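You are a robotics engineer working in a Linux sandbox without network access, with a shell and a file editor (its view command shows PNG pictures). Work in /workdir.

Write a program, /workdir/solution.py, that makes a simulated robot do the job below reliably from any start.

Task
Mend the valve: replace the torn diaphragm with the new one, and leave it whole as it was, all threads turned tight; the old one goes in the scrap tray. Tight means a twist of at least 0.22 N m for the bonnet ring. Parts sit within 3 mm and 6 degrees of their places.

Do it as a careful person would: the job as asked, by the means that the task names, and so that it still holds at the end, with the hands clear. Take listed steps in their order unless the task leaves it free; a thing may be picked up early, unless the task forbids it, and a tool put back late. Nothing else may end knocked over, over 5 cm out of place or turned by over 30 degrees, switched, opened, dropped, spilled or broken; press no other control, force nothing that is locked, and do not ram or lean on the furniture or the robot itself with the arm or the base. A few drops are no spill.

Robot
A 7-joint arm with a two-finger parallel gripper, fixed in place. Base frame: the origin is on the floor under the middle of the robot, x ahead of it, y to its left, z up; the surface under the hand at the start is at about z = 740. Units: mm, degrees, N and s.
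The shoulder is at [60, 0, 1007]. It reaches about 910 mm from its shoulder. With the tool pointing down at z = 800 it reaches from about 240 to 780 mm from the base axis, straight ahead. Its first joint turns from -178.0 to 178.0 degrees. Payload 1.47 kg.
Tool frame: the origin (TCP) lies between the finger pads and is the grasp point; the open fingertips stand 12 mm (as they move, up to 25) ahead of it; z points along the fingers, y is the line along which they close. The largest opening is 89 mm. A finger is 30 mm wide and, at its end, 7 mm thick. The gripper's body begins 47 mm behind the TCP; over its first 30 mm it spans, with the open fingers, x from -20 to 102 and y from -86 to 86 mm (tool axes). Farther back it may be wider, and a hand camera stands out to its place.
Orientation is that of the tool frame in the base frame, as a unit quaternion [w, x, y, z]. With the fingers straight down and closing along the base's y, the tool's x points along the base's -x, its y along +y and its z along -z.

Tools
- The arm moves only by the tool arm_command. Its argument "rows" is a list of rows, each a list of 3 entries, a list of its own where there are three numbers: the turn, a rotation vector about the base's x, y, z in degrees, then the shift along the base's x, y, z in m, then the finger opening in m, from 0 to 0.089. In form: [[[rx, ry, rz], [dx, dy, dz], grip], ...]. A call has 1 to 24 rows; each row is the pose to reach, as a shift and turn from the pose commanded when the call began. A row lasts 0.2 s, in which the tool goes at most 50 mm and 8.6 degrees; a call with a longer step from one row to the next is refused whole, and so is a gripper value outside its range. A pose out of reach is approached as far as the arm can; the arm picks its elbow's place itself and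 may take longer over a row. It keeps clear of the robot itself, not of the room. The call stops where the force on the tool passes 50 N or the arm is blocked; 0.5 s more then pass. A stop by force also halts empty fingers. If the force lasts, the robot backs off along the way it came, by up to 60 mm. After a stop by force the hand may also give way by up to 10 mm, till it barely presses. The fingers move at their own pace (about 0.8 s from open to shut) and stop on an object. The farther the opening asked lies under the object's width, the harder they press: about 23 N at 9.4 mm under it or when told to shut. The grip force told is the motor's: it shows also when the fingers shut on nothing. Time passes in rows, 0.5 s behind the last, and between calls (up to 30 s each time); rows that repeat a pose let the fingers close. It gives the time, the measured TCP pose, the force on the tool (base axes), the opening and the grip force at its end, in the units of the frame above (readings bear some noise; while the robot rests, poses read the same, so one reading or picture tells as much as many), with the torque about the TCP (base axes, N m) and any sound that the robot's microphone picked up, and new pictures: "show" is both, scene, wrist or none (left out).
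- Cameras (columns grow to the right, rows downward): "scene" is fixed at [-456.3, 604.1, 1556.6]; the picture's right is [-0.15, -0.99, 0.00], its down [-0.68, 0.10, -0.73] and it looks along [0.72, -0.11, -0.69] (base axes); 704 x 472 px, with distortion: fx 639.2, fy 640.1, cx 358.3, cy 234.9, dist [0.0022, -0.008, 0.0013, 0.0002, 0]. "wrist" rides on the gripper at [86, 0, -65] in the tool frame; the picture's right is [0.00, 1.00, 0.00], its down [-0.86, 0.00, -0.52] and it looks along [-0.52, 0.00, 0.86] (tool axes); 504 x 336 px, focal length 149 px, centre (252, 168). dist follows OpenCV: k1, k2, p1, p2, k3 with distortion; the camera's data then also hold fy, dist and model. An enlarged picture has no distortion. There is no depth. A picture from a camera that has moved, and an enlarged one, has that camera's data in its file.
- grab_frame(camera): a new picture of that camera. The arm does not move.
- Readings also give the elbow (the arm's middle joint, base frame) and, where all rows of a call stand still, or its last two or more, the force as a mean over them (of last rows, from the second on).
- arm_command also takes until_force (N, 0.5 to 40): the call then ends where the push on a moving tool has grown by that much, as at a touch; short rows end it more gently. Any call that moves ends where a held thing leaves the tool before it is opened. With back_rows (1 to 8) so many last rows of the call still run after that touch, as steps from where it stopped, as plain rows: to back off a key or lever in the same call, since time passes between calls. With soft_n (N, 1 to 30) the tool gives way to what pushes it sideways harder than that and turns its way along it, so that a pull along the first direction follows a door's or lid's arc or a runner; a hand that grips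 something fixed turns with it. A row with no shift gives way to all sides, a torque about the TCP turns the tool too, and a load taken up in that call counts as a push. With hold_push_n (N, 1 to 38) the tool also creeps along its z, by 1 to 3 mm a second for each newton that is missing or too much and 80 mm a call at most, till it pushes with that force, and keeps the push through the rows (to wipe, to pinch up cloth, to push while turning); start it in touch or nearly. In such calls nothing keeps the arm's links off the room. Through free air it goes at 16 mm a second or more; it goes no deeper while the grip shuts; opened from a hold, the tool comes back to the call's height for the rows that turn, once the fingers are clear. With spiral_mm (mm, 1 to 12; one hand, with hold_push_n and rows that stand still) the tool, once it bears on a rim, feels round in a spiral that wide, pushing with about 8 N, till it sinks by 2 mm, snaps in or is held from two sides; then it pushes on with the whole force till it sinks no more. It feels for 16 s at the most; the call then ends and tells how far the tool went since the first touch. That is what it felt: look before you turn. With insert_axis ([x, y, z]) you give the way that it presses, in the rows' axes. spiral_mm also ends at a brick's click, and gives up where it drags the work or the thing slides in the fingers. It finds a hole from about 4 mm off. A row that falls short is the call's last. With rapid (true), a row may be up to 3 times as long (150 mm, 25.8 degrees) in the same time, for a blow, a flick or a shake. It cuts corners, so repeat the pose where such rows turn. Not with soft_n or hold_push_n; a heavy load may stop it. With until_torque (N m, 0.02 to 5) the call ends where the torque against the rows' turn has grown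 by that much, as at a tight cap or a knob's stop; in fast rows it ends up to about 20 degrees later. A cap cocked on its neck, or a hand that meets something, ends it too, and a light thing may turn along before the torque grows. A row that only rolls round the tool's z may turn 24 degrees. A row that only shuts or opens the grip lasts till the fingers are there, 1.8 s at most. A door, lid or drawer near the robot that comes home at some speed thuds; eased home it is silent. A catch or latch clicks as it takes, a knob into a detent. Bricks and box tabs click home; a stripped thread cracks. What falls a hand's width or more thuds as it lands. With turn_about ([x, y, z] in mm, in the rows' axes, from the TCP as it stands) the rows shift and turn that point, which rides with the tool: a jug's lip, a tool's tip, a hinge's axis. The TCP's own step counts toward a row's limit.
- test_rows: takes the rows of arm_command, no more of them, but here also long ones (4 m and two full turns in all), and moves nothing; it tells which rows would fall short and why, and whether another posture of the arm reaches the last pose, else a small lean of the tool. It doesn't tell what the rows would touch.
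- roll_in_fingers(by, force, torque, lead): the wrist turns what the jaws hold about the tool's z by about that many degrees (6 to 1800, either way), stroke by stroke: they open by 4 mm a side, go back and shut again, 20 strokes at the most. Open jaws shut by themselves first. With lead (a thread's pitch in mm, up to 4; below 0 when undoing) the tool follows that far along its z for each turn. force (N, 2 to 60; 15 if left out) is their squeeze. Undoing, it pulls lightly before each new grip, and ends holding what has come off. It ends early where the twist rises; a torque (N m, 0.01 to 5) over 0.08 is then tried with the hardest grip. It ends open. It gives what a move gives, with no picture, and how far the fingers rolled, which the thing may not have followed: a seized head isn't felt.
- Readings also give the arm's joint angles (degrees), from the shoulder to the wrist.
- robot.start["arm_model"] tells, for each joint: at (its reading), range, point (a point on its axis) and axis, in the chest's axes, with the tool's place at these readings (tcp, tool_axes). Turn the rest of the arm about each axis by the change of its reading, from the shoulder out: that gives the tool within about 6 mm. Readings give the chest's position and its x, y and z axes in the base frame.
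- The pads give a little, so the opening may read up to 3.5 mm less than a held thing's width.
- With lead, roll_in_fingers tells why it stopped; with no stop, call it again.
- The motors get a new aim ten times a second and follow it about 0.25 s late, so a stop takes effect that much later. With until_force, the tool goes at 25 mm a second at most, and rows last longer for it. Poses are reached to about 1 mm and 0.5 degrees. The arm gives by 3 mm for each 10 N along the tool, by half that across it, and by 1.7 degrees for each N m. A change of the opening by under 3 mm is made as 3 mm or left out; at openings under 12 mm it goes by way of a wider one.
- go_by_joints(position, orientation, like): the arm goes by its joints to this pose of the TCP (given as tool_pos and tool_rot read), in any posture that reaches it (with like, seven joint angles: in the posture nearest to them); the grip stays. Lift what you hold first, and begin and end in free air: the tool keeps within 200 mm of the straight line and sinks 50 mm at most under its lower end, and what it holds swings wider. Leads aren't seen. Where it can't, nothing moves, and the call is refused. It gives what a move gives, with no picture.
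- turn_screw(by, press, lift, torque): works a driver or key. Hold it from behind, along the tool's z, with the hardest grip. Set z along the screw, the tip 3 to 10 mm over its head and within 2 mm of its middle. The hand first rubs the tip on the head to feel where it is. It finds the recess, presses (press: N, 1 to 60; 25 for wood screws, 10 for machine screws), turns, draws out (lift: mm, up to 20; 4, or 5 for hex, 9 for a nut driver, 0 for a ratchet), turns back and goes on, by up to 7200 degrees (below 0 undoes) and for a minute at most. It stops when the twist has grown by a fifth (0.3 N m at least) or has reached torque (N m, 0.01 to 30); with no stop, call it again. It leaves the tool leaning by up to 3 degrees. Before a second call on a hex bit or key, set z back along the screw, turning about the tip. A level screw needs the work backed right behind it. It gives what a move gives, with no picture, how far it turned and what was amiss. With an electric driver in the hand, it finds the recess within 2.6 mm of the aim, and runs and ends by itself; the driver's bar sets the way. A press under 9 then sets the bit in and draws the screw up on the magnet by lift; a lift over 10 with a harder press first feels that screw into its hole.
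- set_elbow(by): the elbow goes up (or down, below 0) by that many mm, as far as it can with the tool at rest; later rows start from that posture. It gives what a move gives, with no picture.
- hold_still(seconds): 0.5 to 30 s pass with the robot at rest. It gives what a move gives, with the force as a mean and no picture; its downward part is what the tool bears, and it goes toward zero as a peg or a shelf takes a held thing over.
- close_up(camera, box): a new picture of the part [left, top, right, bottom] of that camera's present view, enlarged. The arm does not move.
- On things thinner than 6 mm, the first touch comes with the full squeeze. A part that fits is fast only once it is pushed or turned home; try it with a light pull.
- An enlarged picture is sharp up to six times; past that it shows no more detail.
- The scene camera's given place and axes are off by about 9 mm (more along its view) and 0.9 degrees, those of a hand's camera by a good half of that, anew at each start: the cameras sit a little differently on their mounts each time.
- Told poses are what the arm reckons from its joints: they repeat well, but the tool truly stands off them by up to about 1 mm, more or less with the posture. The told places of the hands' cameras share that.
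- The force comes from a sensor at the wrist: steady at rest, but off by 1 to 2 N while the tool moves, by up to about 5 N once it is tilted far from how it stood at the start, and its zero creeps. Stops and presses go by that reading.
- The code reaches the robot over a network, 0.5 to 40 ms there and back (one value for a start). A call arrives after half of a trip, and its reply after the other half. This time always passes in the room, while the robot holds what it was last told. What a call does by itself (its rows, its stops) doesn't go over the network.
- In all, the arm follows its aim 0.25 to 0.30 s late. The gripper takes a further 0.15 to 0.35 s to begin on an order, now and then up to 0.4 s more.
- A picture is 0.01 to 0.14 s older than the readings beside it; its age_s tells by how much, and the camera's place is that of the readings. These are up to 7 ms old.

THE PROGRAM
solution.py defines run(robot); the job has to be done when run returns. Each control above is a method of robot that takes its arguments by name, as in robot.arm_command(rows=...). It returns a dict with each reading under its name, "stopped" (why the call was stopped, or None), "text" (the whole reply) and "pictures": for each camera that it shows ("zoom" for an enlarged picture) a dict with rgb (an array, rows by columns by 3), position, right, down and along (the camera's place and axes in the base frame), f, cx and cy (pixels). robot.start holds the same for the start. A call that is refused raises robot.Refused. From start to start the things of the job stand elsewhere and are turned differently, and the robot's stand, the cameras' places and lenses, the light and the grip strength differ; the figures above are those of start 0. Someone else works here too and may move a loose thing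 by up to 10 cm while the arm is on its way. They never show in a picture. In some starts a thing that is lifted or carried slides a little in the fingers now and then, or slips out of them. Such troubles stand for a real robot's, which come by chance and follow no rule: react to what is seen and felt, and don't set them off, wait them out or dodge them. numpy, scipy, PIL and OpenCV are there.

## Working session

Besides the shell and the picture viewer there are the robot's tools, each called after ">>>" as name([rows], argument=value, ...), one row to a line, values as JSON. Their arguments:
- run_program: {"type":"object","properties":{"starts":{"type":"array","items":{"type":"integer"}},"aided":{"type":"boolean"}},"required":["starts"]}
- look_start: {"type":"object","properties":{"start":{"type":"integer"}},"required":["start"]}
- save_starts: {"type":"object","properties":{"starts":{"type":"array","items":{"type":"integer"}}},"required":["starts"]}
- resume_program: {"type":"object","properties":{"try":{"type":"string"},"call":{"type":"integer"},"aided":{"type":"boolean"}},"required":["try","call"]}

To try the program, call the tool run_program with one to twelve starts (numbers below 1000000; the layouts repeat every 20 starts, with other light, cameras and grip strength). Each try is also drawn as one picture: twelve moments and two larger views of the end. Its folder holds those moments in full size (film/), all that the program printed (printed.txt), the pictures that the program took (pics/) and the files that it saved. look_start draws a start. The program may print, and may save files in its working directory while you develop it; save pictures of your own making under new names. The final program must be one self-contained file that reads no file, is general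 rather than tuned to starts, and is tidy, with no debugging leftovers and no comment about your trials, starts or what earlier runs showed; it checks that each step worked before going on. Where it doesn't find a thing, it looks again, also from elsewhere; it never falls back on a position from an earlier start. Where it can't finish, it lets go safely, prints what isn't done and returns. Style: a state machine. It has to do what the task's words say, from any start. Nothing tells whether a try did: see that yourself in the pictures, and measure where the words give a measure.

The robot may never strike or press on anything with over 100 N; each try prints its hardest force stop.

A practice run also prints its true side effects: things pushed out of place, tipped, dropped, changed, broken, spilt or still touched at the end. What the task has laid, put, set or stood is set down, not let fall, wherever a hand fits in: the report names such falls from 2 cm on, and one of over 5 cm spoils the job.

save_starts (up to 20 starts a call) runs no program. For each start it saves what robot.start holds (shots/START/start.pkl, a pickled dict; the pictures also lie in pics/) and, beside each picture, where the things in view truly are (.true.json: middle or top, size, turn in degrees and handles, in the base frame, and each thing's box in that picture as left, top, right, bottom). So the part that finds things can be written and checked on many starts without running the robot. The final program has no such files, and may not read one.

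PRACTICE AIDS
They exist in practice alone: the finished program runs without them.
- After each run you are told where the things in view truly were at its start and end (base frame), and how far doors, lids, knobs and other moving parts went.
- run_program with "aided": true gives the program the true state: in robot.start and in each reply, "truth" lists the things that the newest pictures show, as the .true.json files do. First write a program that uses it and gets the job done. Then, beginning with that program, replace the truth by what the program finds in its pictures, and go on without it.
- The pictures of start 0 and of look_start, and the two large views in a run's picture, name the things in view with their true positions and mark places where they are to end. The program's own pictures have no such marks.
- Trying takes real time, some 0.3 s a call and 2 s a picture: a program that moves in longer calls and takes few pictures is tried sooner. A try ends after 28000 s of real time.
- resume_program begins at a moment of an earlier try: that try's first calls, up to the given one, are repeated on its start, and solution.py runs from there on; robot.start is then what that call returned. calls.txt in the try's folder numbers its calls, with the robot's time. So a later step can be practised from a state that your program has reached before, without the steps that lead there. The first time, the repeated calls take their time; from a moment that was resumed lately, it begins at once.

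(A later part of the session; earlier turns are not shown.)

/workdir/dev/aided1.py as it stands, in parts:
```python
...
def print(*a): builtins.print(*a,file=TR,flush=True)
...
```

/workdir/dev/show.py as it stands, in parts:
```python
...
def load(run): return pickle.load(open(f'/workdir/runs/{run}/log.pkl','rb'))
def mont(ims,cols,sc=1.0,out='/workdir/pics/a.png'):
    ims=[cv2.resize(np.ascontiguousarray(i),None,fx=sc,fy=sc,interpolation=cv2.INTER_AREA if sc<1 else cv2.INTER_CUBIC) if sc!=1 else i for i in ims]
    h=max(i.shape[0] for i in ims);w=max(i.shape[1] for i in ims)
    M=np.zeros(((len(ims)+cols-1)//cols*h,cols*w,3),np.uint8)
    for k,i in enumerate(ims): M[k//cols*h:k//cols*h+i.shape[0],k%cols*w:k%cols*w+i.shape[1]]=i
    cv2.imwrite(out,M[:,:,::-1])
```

```bash
cd /workdir; cat dev/v0.py; cat dev/bund.py; cat dev/show.py; cat mm.py
```

```text
import numpy as np, cv2
from scipy.spatial.transform import Rotation as Rot
from scipy.optimize import least_squares
Z=np.array([0,0,1.])
def tip(g): return np.interp(g,[0,18,36,58,75,89],[24.6,25.5,24.7,21.5,17.4,12.4])
class View:
    def __init__(s,l,fix=np.zeros(6)):
        c=l['cam']; s.rgb=c['rgb']; s.f=c['f']; s.c=np.array([c['cx'],c['cy']])-.5
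        s.R0=Rot.from_matrix(np.array([c['right'],c['down'],c['along']])).as_matrix(); s.p0=np.array(c['position']); s.fix(fix)
        s.at=l['at']; q=l['q']; s.Rt=Rot.from_quat([q[1],q[2],q[3],q[0]]).as_matrix(); s.g=l['grip']; s.l=l
        im=cv2.GaussianBlur(np.sqrt(s.rgb.astype(np.float32)+4),(0,0),0.9)
        gx=cv2.Sobel(im,-1,1,0)/8; gy=cv2.Sobel(im,-1,0,1)/8
        xx,yy,xy=(gx*gx).sum(2),(gy*gy).sum(2),(gx*gy).sum(2)
        tr=xx+yy; s.eps=12*np.median(tr)+1e-3
        s.J=np.dstack([xx,yy,xy]); s.F=np.dstack([xx-yy,2*xy])/(tr+s.eps)[...,None].astype(np.float32)
    def fix(s,d):
        s.R=Rot.from_rotvec(d[3:],degrees=True).as_matrix()@s.R0; s.p=s.p0+d[:3]@s.R0
    def proj(s,P):
        X=(P-s.p)@s.R.T; return X[...,:2]/X[...,2:]*s.f+s.c
    def free(s,P):
        a=(P-s.at)@s.Rt; d=(s.p-s.at)@s.Rt-a; ok=np.ones(len(P),bool); t=tip(s.g); h=s.g/2
        for sg in(1,-1):
            for lo,hi in(((-16,h+.2,-60),(16,h+8.5,t+.7)),((-16,h+.2,-60),(16,h+18,t-16))):
                aa=a*[1,sg,1]; dd=d*[1,sg,1]+1e-9
                t0=(lo-aa)/dd; t1=(hi-aa)/dd
                ok&=~(np.minimum(np.maximum(t0,t1).min(1),1)>np.maximum(np.minimum(t0,t1).max(1),0))
        u=s.proj(P); return ok&(u>3).all(1)&(u<[500,332]).all(1)
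def samp(img,u):
    sh=u.shape[:-1]; u=u.reshape(-1,2).astype(np.float32); n=len(u); pad=(-n)%1000
    u=np.vstack([u,np.zeros((pad,2),np.float32)]).reshape(-1,1000,2)
    return cv2.remap(img,u,None,cv2.INTER_LINEAR).reshape(n+pad,-1)[:n].reshape(*sh,-1)
def raster(polys):
    m=np.zeros((1000,400),np.uint8)
    for p in polys: cv2.fillPoly(m,[np.round((np.array(p)+[0,30])*10).astype(np.int32)],1)
    m=np.hstack([m[:,::-1],m]); return cv2.erode(m,np.ones((5,5),np.uint8))[:,400:]
def vis(m,L,cam):
    d=cam-L; d/=np.linalg.norm(d,axis=1)[:,None]
    Q=L[:,None]+d[:,None]*np.r_[.6,1.2,np.arange(2,60,1.)][None,:,None]
    r=np.minimum(np.hypot(Q[...,0],Q[...,1])*10,399).astype(int); z=np.clip((Q[...,2]+30)*10,0,999).astype(int)
    return ~m[z,r].any(1)
def circle(r,z,n=72):
    a=np.arange(n)*2*np.pi/n; return np.c_[r*np.cos(a),r*np.sin(a),np.full(n,z)],np.c_[-np.sin(a),np.cos(a),np.zeros(n)]
def normals(v,P,T):
    u=v.proj(P); t=v.proj(P+.1*T)-u; t/=np.linalg.norm(t,axis=-1,keepdims=True); return u,np.stack([-t[...,1],t[...,0]],-1)
def resp(v,u,n):
    J=samp(v.J,u); nx,ny=n[...,0],n[...,1]
    a=J[...,0]*nx*nx+J[...,1]*ny*ny+2*J[...,2]*nx*ny
    return np.sqrt(np.maximum(2*a-J[...,0]-J[...,1],0)/v.eps)
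def match(v,u,n,K):
    k=np.arange(-K,K+.1,.5); r=resp(v,u[:,None]+k[None,:,None]*n[:,None],n[:,None])
    pk=(r[:,1:-1]>=r[:,:-2])&(r[:,1:-1]>r[:,2:]); sc=pk*r[:,1:-1]/(r[:,1:-1]+1.5)*np.exp(-(k[1:-1]/K)**2*1.5)
    i=sc.argmax(1)+1; j=np.arange(len(u)); a,b,c=r[j,i-1],r[j,i],r[j,i+1]
    off=k[i]+.25*(a-c)/np.minimum(a-2*b+c,-1e-6)
    return u+np.clip(off,-K,K)[:,None]*n,(sc.max(1)>0)*b*b/(b*b+1)
from show import *
from v0 import *
import pickle,sys
D={'bonnet ring':dict(prof=[(25,0),(28.6,0),(28.6,20),(27.6,21),(22.6,21),(22.6,18),(25,18)],use=[1,2,3,4]),
 'valve bonnet':dict(prof=[(0,0),(24.5,0),(24.5,3),(21.5,3),(21.5,24.5),(20,26),(10.7,26),(10.7,39),(9.7,40),(0,40)],use=[1,2,3,4,5,7,8]),
 'support ring':dict(prof=[(13.5,0),(16.7,0),(17.5,.8),(17.5,14.2),(16.7,15),(13.5,15)],use=[0,2,3,4,5]),
 'diaphragm':dict(prof=[(0,0),(18,0),(18,3),(6,3),(6,16.8),(4.8,18),(0,18)],use=[1,2,3,4,5]),
 'body':dict(prof=[(0,-29),(24,-29),(24,-1),(23,0),(19.6,0),(18.6,-1),(18.6,-8),(0,-8)],use=[2,3,4,5])}
for d in D.values(): d['prof']=np.array(d['prof'],float)
def kind(n): return 'diaphragm' if 'diaph' in n else n
runs=['009_start%d'%i for i in (0,1,2,3,5,6,7,8)]
obs=[] # run, view, [(kind, instance, z)]
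inst={}; pos=[]
def I(key,xy):
    if key not in inst: inst[key]=len(pos); pos.append(np.array(xy,float))
    return inst[key]
for ri,r in enumerate(runs):
    L=load(r); V=L[4]['truth']['bonnet ring']['centre'][:2]
    for i,l in enumerate(L):
        t=l['tag']; n=t.split(' ',1)[-1]
        if t=='cal': obs.append((ri,View(l),[('bonnet ring',I((ri,'V'),V),800),('valve bonnet',I((ri,'V'),V),812)]))
        elif t=='empty': obs.append((ri,View(l),[('body',I((ri,'V'),V),812)]))
        elif t.startswith(('pre','left')) and 'spring' not in n and n in l['truth']:
            x=l['truth'][n]
            if x['foot_top_z'][0]==740 and x['tilt']==0 and not(i+1<len(L) and L[i+1]['tag']==t):
                obs.append((ri,View(l),[(kind(n),I((ri,n),x['centre'][:2]),740)]))
            elif t.startswith('pre') and i<30 and n in('support ring','torn diaphragm','valve bonnet'):
                obs.append((ri,View(l),[(kind(n),I((ri,n,'in'),V),x['foot_top_z'][0]),('body',I((ri,'V'),V),812)]))
pos=np.array(pos); truepos=pos.copy(); fix=np.zeros((len(runs),6))
def pts(v,parts):
    z0=parts[0][2]; m=raster([D[k]['prof']+[0,z-z0] for k,i,z in parts]); out=[]
    for k,i,z in parts:
        for j in D[k]['use']:
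            r,h=D[k]['prof'][j]; Lc,T=circle(r,h+z-z0,int(24+r*2)); o=np.r_[pos[i],z0]
            ok=vis(m,Lc,v.p-o)&v.free(Lc+o)
            if ok.sum()>2: out.append((k,j,i,z,Lc[ok]*[1,1,0]/r,T[ok]))
    return out
def world(e):
    k,j,i,z,u,T=e; r,h=D[k]['prof'][j]; return u*r+np.r_[pos[i],z+h]
def coarse(v,parts):
    E=pts(v,parts); P=np.vstack([world(e) for e in E]); T=np.vstack([e[5] for e in E]); u,n=normals(v,P,T)
    F=cv2.GaussianBlur(v.F,(0,0),2); w=np.c_[n[:,0]**2-n[:,1]**2,2*n[:,0]*n[:,1]]
    ax=(P.mean(0)-v.p); ax/=np.linalg.norm(ax)
    g=np.array([a*v.R[0]+b*v.R[1]+c*ax for a in np.arange(-9,9.1,.6) for b in np.arange(-9,9.1,.6) for c in (-9,-6,-3,0,3,6,9)])
    s=(samp(F,v.proj(P[None]+g[:,None]))*w).sum(2).mean(1); return P,g[s.argmax()],s.max()
for ri in range(len(runs)):
    C=[(v,)+coarse(v,p) for r,v,p in obs if r==ri and v.l['tag']=='cal']
    Q=[v.proj(P+d) for v,P,d,s in C]
    def res(x):
        o=[]
        for (v,P,d,s),q in zip(C,Q): v.fix(x[:6]); o.append((v.proj(P+np.r_[x[6:],0])-q).ravel())
        return np.r_[np.concatenate(o),x[3:6]*10]
    x=least_squares(res,np.zeros(8),loss='soft_l1').x; fix[ri]=x[:6]; pos[inst[(ri,'V')]]+=x[6:]
    print(runs[ri],x.round(2),np.round([c[3] for c in C],2))
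    for k,i in inst.items():
        if k[0]==ri and k[1]!='V': pos[i]+=x[6:]
dims=[(k,j) for k in D for j in D[k]['use']]; d0=np.array([D[k]['prof'][j] for k,j in dims])
def pack(): return np.r_[fix.ravel(),pos.ravel(),np.array([D[k]['prof'][j] for k,j in dims]).ravel()]
nf=fix.size; npos=pos.size
for it,K in enumerate((9,7,5,5,4,3,3,3,2.5,2.5)):
    x=pack(); H=np.zeros((len(x),len(x))); b=np.zeros(len(x)); allr=[]; stat={}
    for ri,v,parts in obs:
        v.fix(fix[ri])
        for e in pts(v,parts):
            P=world(e); u,n=normals(v,P,e[5]); q,w=match(v,u,n,K); r=((q-u)*n).sum(1); w=w/(1+(r/(K/3))**2)
            J=[]
            for a in range(6):
                v.fix(fix[ri]+np.eye(6)[a]*.01); J.append(((v.proj(P)-u)*n).sum(1)*100)
            v.fix(fix[ri])
            for d in ([1,0,0],[0,1,0],e[4],Z): J.append(((v.proj(P+.01*np.array(d))-u)*n).sum(1)*100)
            J=np.array(J).T; di=nf+npos+2*dims.index(e[:2]); idx=np.r_[ri*6+np.arange(6),nf+2*e[2]+np.arange(2),di,di+1]
            H[np.ix_(idx,idx)]+=J.T@(J*w[:,None]); b[idx]+=J.T@(w*r); allr.append(r[w>.3]); stat.setdefault(e[:2],[]).append(w)
    pr=np.r_[np.tile([1,1,1,30,30,30],len(runs))*.3,np.full(npos,.1),np.full(d0.size,30. if it>1 else 1e6)]; x0=np.r_[fix.ravel()*0,truepos.ravel(),d0.ravel()]
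    for key in (('valve bonnet',8),('bonnet ring',4),('support ring',5),('diaphragm',5),('body',3)): pr[nf+npos+2*dims.index(key)+1]=1e4
    x=x+np.linalg.solve(H+np.diag(pr),b+pr*(x0-x))
    fix[:]=x[:nf].reshape(-1,6); pos[:]=x[nf:nf+npos].reshape(-1,2)
    for (k,j),p in zip(dims,x[nf+npos:].reshape(-1,2)): D[k]['prof'][j]=p
    print(it,np.concatenate(allr).std().round(2),end='; ')
print(); print(fix.round(2))
for k in D: print(k,[(tuple(D[k]['prof'][j].round(2).tolist()),round(float(np.concatenate(stat.get((k,j),[[0]])).mean()),2)) for j in D[k]['use']])
print([(pos[i]-truepos[i]).round(1).tolist() for k,i in inst.items() if k[1]=='V'])
pickle.dump(dict(zip(runs,fix)),open('fix.pkl','wb'))
ims=[]
for ri,v,parts in obs:
    if ri==5 and (v.l['tag']!='cal' or len(ims)<1) and not v.l['tag'].startswith('left'):
        im=cv2.resize(v.rgb,None,fx=1.5,fy=1.5,interpolation=cv2.INTER_CUBIC)
        for e in pts(v,parts):
            for u in v.proj(world(e)): cv2.circle(im,tuple(np.round((u+.5)*1.5-.5).astype(int)),1,(255,0,0),-1)
        ims.append(im[:,130:630])
mont([ims[i] for i in (0,2,5,6,7,8)],3)
import pickle,cv2,numpy as np
def load(run): return pickle.load(open(f'/workdir/runs/{run}/log.pkl','rb'))
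def mont(ims,cols,sc=1.0,out='/workdir/pics/a.png'):
    ims=[cv2.resize(np.ascontiguousarray(i),None,fx=sc,fy=sc,interpolation=cv2.INTER_AREA if sc<1 else cv2.INTER_CUBIC) if sc!=1 else i for i in ims]
    h=max(i.shape[0] for i in ims);w=max(i.shape[1] for i in ims)
    M=np.zeros(((len(ims)+cols-1)//cols*h,cols*w,3),np.uint8)
    for k,i in enumerate(ims): M[k//cols*h:k//cols*h+i.shape[0],k%cols*w:k%cols*w+i.shape[1]]=i
    cv2.imwrite(out,M[:,:,::-1])
import sys,cv2,numpy as np
# mm.py out cols scale files...
out=sys.argv[1];cols=int(sys.argv[2]);sc=float(sys.argv[3]);ims=[cv2.imread(f) for f in sys.argv[4:]]
ims=[cv2.resize(i,None,fx=sc,fy=sc,interpolation=cv2.INTER_AREA if sc<1 else cv2.INTER_CUBIC) for i in ims]
h=max(i.shape[0] for i in ims);w=max(i.shape[1] for i in ims)
rows=(len(ims)+cols-1)//cols
M=np.zeros((rows*h,cols*w,3),np.uint8)
for k,i in enumerate(ims):
    M[k//cols*h:k//cols*h+i.shape[0],k%cols*w:k%cols*w+i.shape[1]]=i
cv2.imwrite(out,M)
```

```bash
cd /workdir/dev; cat > t.py <<'E'
from show import *
L=load('013_start19')
print([(i,l['tag']) for i,l in enumerate(L)])
mont([L[i]['cam']['rgb'] for i in (0,1,2,3,4,8)],3,1.0)
E
python3 t.py; python3 -c "
import pickle
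s=pickle.load(open('/workdir/shots/3/start.pkl','rb'))
print(s.keys()); print(s['text'][:1500]); print(s['pictures']['scene'].keys()); print(s['arm_model'])"
```

```text
[(0, 'over'), (1, 'over'), (2, 'over'), (3, 'over'), (4, 'cal'), (5, 'cal'), (6, 'cal'), (7, 'cal'), (8, 'cal'), (9, 'cal'), (10, 'cal'), (11, 'cal'), (12, 'pre bonnet ring'), (13, 'grip bonnet ring'), (14, 'held bonnet ring'), (15, 'left bonnet ring'), (16, 'pre valve bonnet'), (17, 'grip valve bonnet'), (18, 'held valve bonnet'), (19, 'left valve bonnet'), (20, 'pre valve spring'), (21, 'grip valve spring'), (22, 'held valve spring'), (23, 'left valve spring'), (24, 'pre support ring'), (25, 'grip support ring'), (26, 'held support ring'), (27, 'left support ring'), (28, 'pre torn diaphragm'), (29, 'grip torn diaphragm'), (30, 'held torn diaphragm'), (31, 'left torn diaphragm'), (32, 'empty'), (33, 'empty'), (34, 'over'), (35, 'over'), (36, 'over'), (37, 'pre new diaphragm'), (38, 'grip new diaphragm'), (39, 'held new diaphragm'), (40, 'left new diaphragm'), (41, 'pre support ring'), (42, 'grip support ring'), (43, 'held support ring'), (44, 'left support ring'), (45, 'pre valve spring'), (46, 'grip valve spring'), (47, 'lost valve spring'), (48, 'lost valve spring'), (49, 'pre valve spring')]
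dict_keys(['stopped', 'text', 'time', 'tool_pos', 'tool_rot', 'force', 'torque', 'grip_width', 'gripper_force', 'joint angles', 'elbow', 'chest position', 'chest axes', 'pictures', 'arm_model'])
time: 0.0
tool_pos: [-57.7, 485.6, 1131.1]
tool_rot: [0.001, 0.001, 1.0, 0.0]
force: [0.1, 0.0, 0.0]
torque: [0.0, 0.01, 0.0]
grip_width: 88.8
gripper_force: 0.0
joint angles: [103.1, 6.0, 0.6, 82.7, -0.1, 91.3, -76.2]
elbow: [41.0, 80.9, 1292.8]
chest position: [-0.2, -0.1, 1007.1]
chest axes: [[1.0, -0.0002, 0.0], [0.0002, 1.0, 0.0], [0.0, 0.0, 1.0]]
dict_keys(['position', 'right', 'down', 'along', 'f', 'cx', 'cy', 'fy', 'dist', 'model', 'age_s', 'rgb'])
{'at': [103.06, 6.03, 0.65, 82.71, -0.13, 91.26, -76.22], 'range': [[-175.0, 175.0], [-116.0, 118.0], [-175.0, 175.0], [-3.0, 181.0], [-175.0, 175.0], [-95.0, 178.0], [-175.0, 175.0]], 'point': [[60.0, 0.0, 0.0], [60.0, 0.0, 0.0], [53.0, 30.0, 291.4], [40.7, 80.7, 285.9], [-39.9, 411.8, 370.9], [-39.9, 411.8, 370.9], [-57.8, 485.6, 273.9]], 'axis': [[0.0, 0.0, 1.0], [-0.9741, -0.226, 0.0], [-0.0237, 0.1024, 0.9945], [-0.9715, -0.2369, 0.0012], [-0.2368, 0.9713, 0.022], [-0.9715, -0.2368, -0.0011], [0.0011, 0.0004, -1.0]], 'slides': [False, False, False, False, False, False, False], 'tcp': [-57.7, 485.7, 124.1], 'tool_axes': [[-1.0, 0.0013, -0.0011], [0.0013, 1.0, 0.0004], [0.0011, 0.0004, -1.0]]}
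```

View /workdir/pics/a.png

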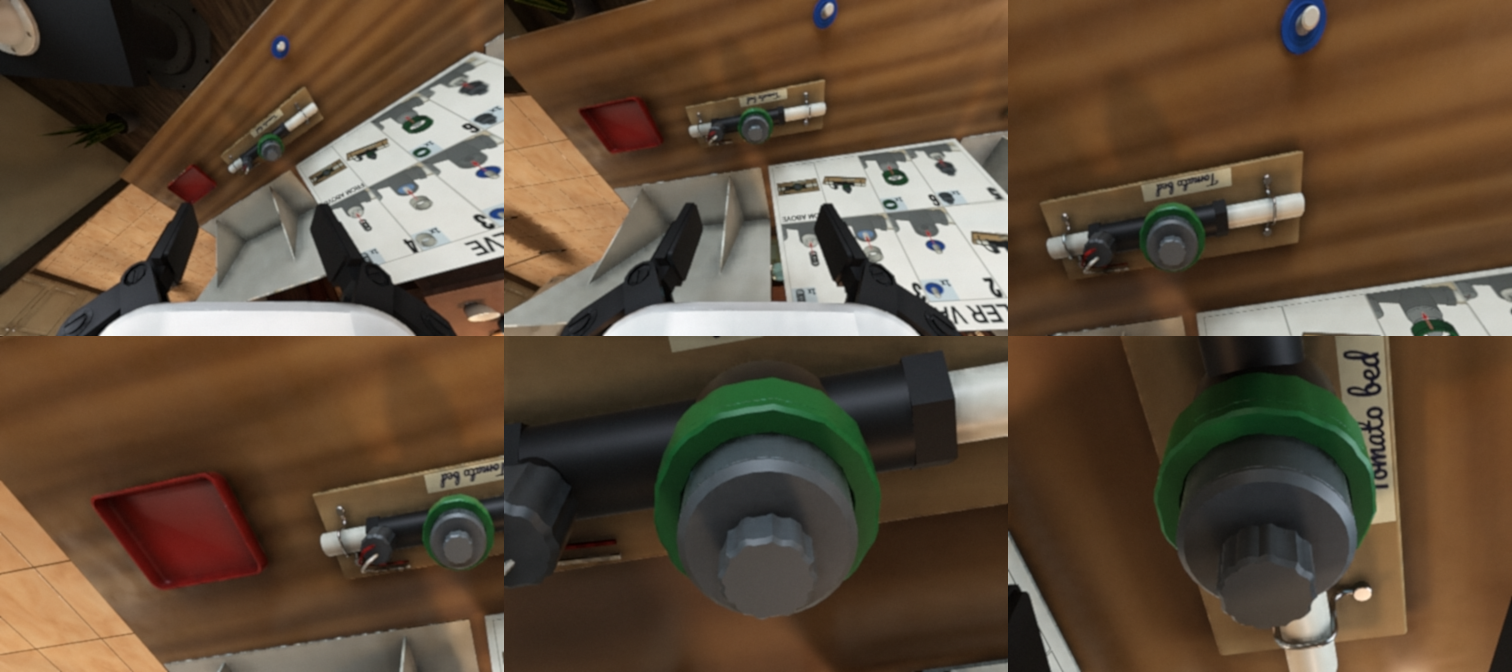

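View /workdir/start0/pics/000_scene.png

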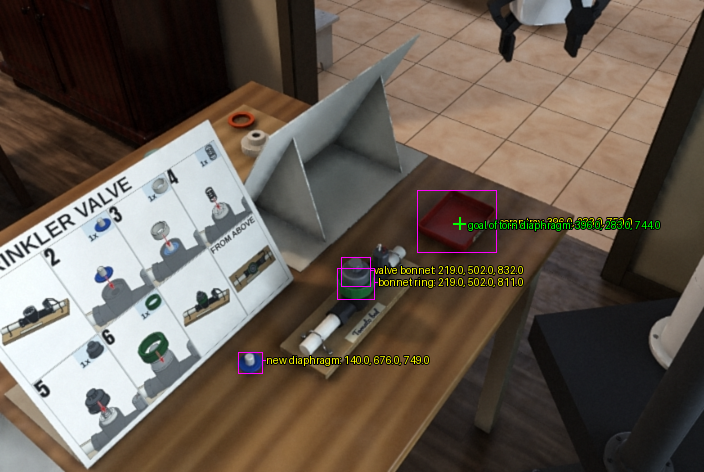

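```bash
cd /workdir/dev; cat > t.py <<'E'
from show import *
import json,glob
ims=[]
for i in range(20):
    s=pickle.load(open(f'/workdir/shots/{i}/start.pkl','rb')); ims.append(s['pictures']['scene']['rgb'])
    T=[json.load(open(f)) for f in glob.glob(f'/workdir/shots/{i}/pics/*scene*.true.json')][0]
    T=T if isinstance(T,list) else T.get('things',T)
    print(i,s['tool_pos'],np.round(s['pictures']['scene']['position']),[(t['name'][:8],t.get('centre',t.get('top'))[:2],t.get('yaw')) for t in T if t['name'] in('bonnet ring','new diaphragm','scrap tray') and ('centre' in t or 'top' in t)])
mont(ims,5,0.55)
E
python3 t.py
```

```text
0 [346.5, 217.7, 1117.1] [-456.  604. 1557.] [('new diap', [140.0, 676.0], -110.0), ('bonnet r', [219.0, 502.0], -45.0), ('scrap tr', [396.0, 283.0], -45.0), ('scrap tr', [396.0, 283.0], -45.0)]
1 [-105.5, 421.0, 1066.2] [-450.  801. 1495.] [('new diap', [42.0, 570.0], 137.0), ('bonnet r', [219.0, 502.0], -45.0), ('scrap tr', [396.0, 283.0], -45.0)]
2 [376.2, 308.1, 1125.2] [-107. 1292. 1571.] [('new diap', [367.0, 418.0], -71.0), ('bonnet r', [510.0, 300.0], -90.0), ('scrap tr', [480.0, 20.0], -90.0)]
3 [-57.7, 485.6, 1131.1] [-522.  816. 1437.] [('new diap', [55.0, 596.0], -5.0), ('bonnet r', [219.0, 502.0], -45.0), ('scrap tr', [133.0, 438.0], -35.0), ('scrap tr', [133.0, 438.0], -35.0)]
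4 [413.4, 221.9, 1074.8] [  48.  734. 1556.] [('new diap', [374.0, 229.0], 129.0), ('bonnet r', [460.0, 150.0], -90.0), ('scrap tr', [430.0, -130.0], -90.0)]
5 [-81.0, 524.1, 1083.7] [ 232. -298. 1434.] [('new diap', [73.0, 535.0], 8.0), ('bonnet r', [255.0, 537.0], -45.0), ('scrap tr', [431.0, 318.0], -45.0)]
6 [367.3, 387.9, 1105.7] [ 112.  902. 1560.] [('new diap', [398.0, 498.0], 156.0), ('bonnet r', [460.0, 300.0], -90.0), ('scrap tr', [430.0, 20.0], -90.0)]
7 [364.1, 390.9, 1124.7] [-572.  537. 1598.] [('new diap', [101.0, 509.0], -73.0), ('bonnet r', [113.0, 608.0], -45.0), ('scrap tr', [290.0, 389.0], -45.0), ('scrap tr', [290.0, 389.0], -45.0)]
8 [391.8, 5.8, 1049.0] [   9.  626. 1660.] [('new diap', [372.0, 434.0], 76.0), ('bonnet r', [510.0, 200.0], -90.0), ('scrap tr', [480.0, -80.0], -90.0), ('scrap tr', [480.0, -80.0], -90.0)]
9 [415.3, 300.4, 1062.3] [-528.  474. 1398.] [('new diap', [194.0, 544.0], 152.0), ('bonnet r', [325.0, 537.0], -45.0), ('scrap tr', [502.0, 318.0], -45.0), ('scrap tr', [502.0, 318.0], -45.0)]
10 [421.5, 327.9, 1032.6] [-366. 1048. 1583.] [('new diap', [536.0, 510.0], -169.0), ('bonnet r', [460.0, 300.0], -90.0), ('scrap tr', [430.0, 20.0], -90.0), ('scrap tr', [430.0, 20.0], -90.0)]
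11 [413.9, 337.2, 1068.8] [-435.  646. 1590.] [('new diap', [137.0, 374.0], 57.0), ('bonnet r', [255.0, 467.0], -45.0), ('scrap tr', [431.0, 247.0], -45.0), ('scrap tr', [431.0, 247.0], -45.0)]
12 [145.1, 490.0, 1108.7] [-741.  469. 1874.] [('new diap', [9.0, 556.0], 116.0), ('bonnet r', [184.0, 537.0], -45.0), ('scrap tr', [361.0, 318.0], -45.0)]
13 [302.6, 327.5, 1068.4] [ -41.  910. 1912.] [('new diap', [327.0, 209.0], -58.0), ('bonnet r', [460.0, 200.0], -90.0), ('scrap tr', [430.0, -80.0], -90.0)]
14 [388.0, 252.0, 1071.2] [ 182.  999. 1502.] [('new diap', [473.0, 503.0], -53.0), ('bonnet r', [560.0, 350.0], -90.0), ('scrap tr', [530.0, 70.0], -90.0), ('scrap tr', [530.0, 70.0], -90.0)]
15 [213.0, 416.1, 1137.5] [-507.  920. 1460.] [('new diap', [-11.0, 706.0], -102.0), ('bonnet r', [149.0, 573.0], -45.0), ('scrap tr', [325.0, 353.0], -45.0), ('scrap tr', [325.0, 353.0], -45.0)]
16 [-22.6, 397.8, 1055.7] [-486.  688. 1445.] [('new diap', [178.0, 472.0], -26.0), ('bonnet r', [290.0, 502.0], -45.0), ('scrap tr', [467.0, 283.0], -45.0)]
17 [72.0, 414.2, 1097.8] [-470.  697. 1519.] [('new diap', [25.0, 651.0], -43.0), ('bonnet r', [255.0, 537.0], -45.0), ('scrap tr', [431.0, 318.0], -45.0)]
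18 [473.9, -189.0, 1083.2] [ -21. 1198. 1635.] [('new diap', [536.0, 247.0], 132.0), ('bonnet r', [460.0, 250.0], -90.0), ('scrap tr', [430.0, -30.0], -90.0), ('scrap tr', [430.0, -30.0], -90.0)]
19 [19.1, 464.3, 1042.7] [ 465. -178. 1509.] [('new diap', [64.0, 536.0], -82.0), ('bonnet r', [255.0, 537.0], -45.0), ('scrap tr', [431.0, 318.0], -45.0)]
```

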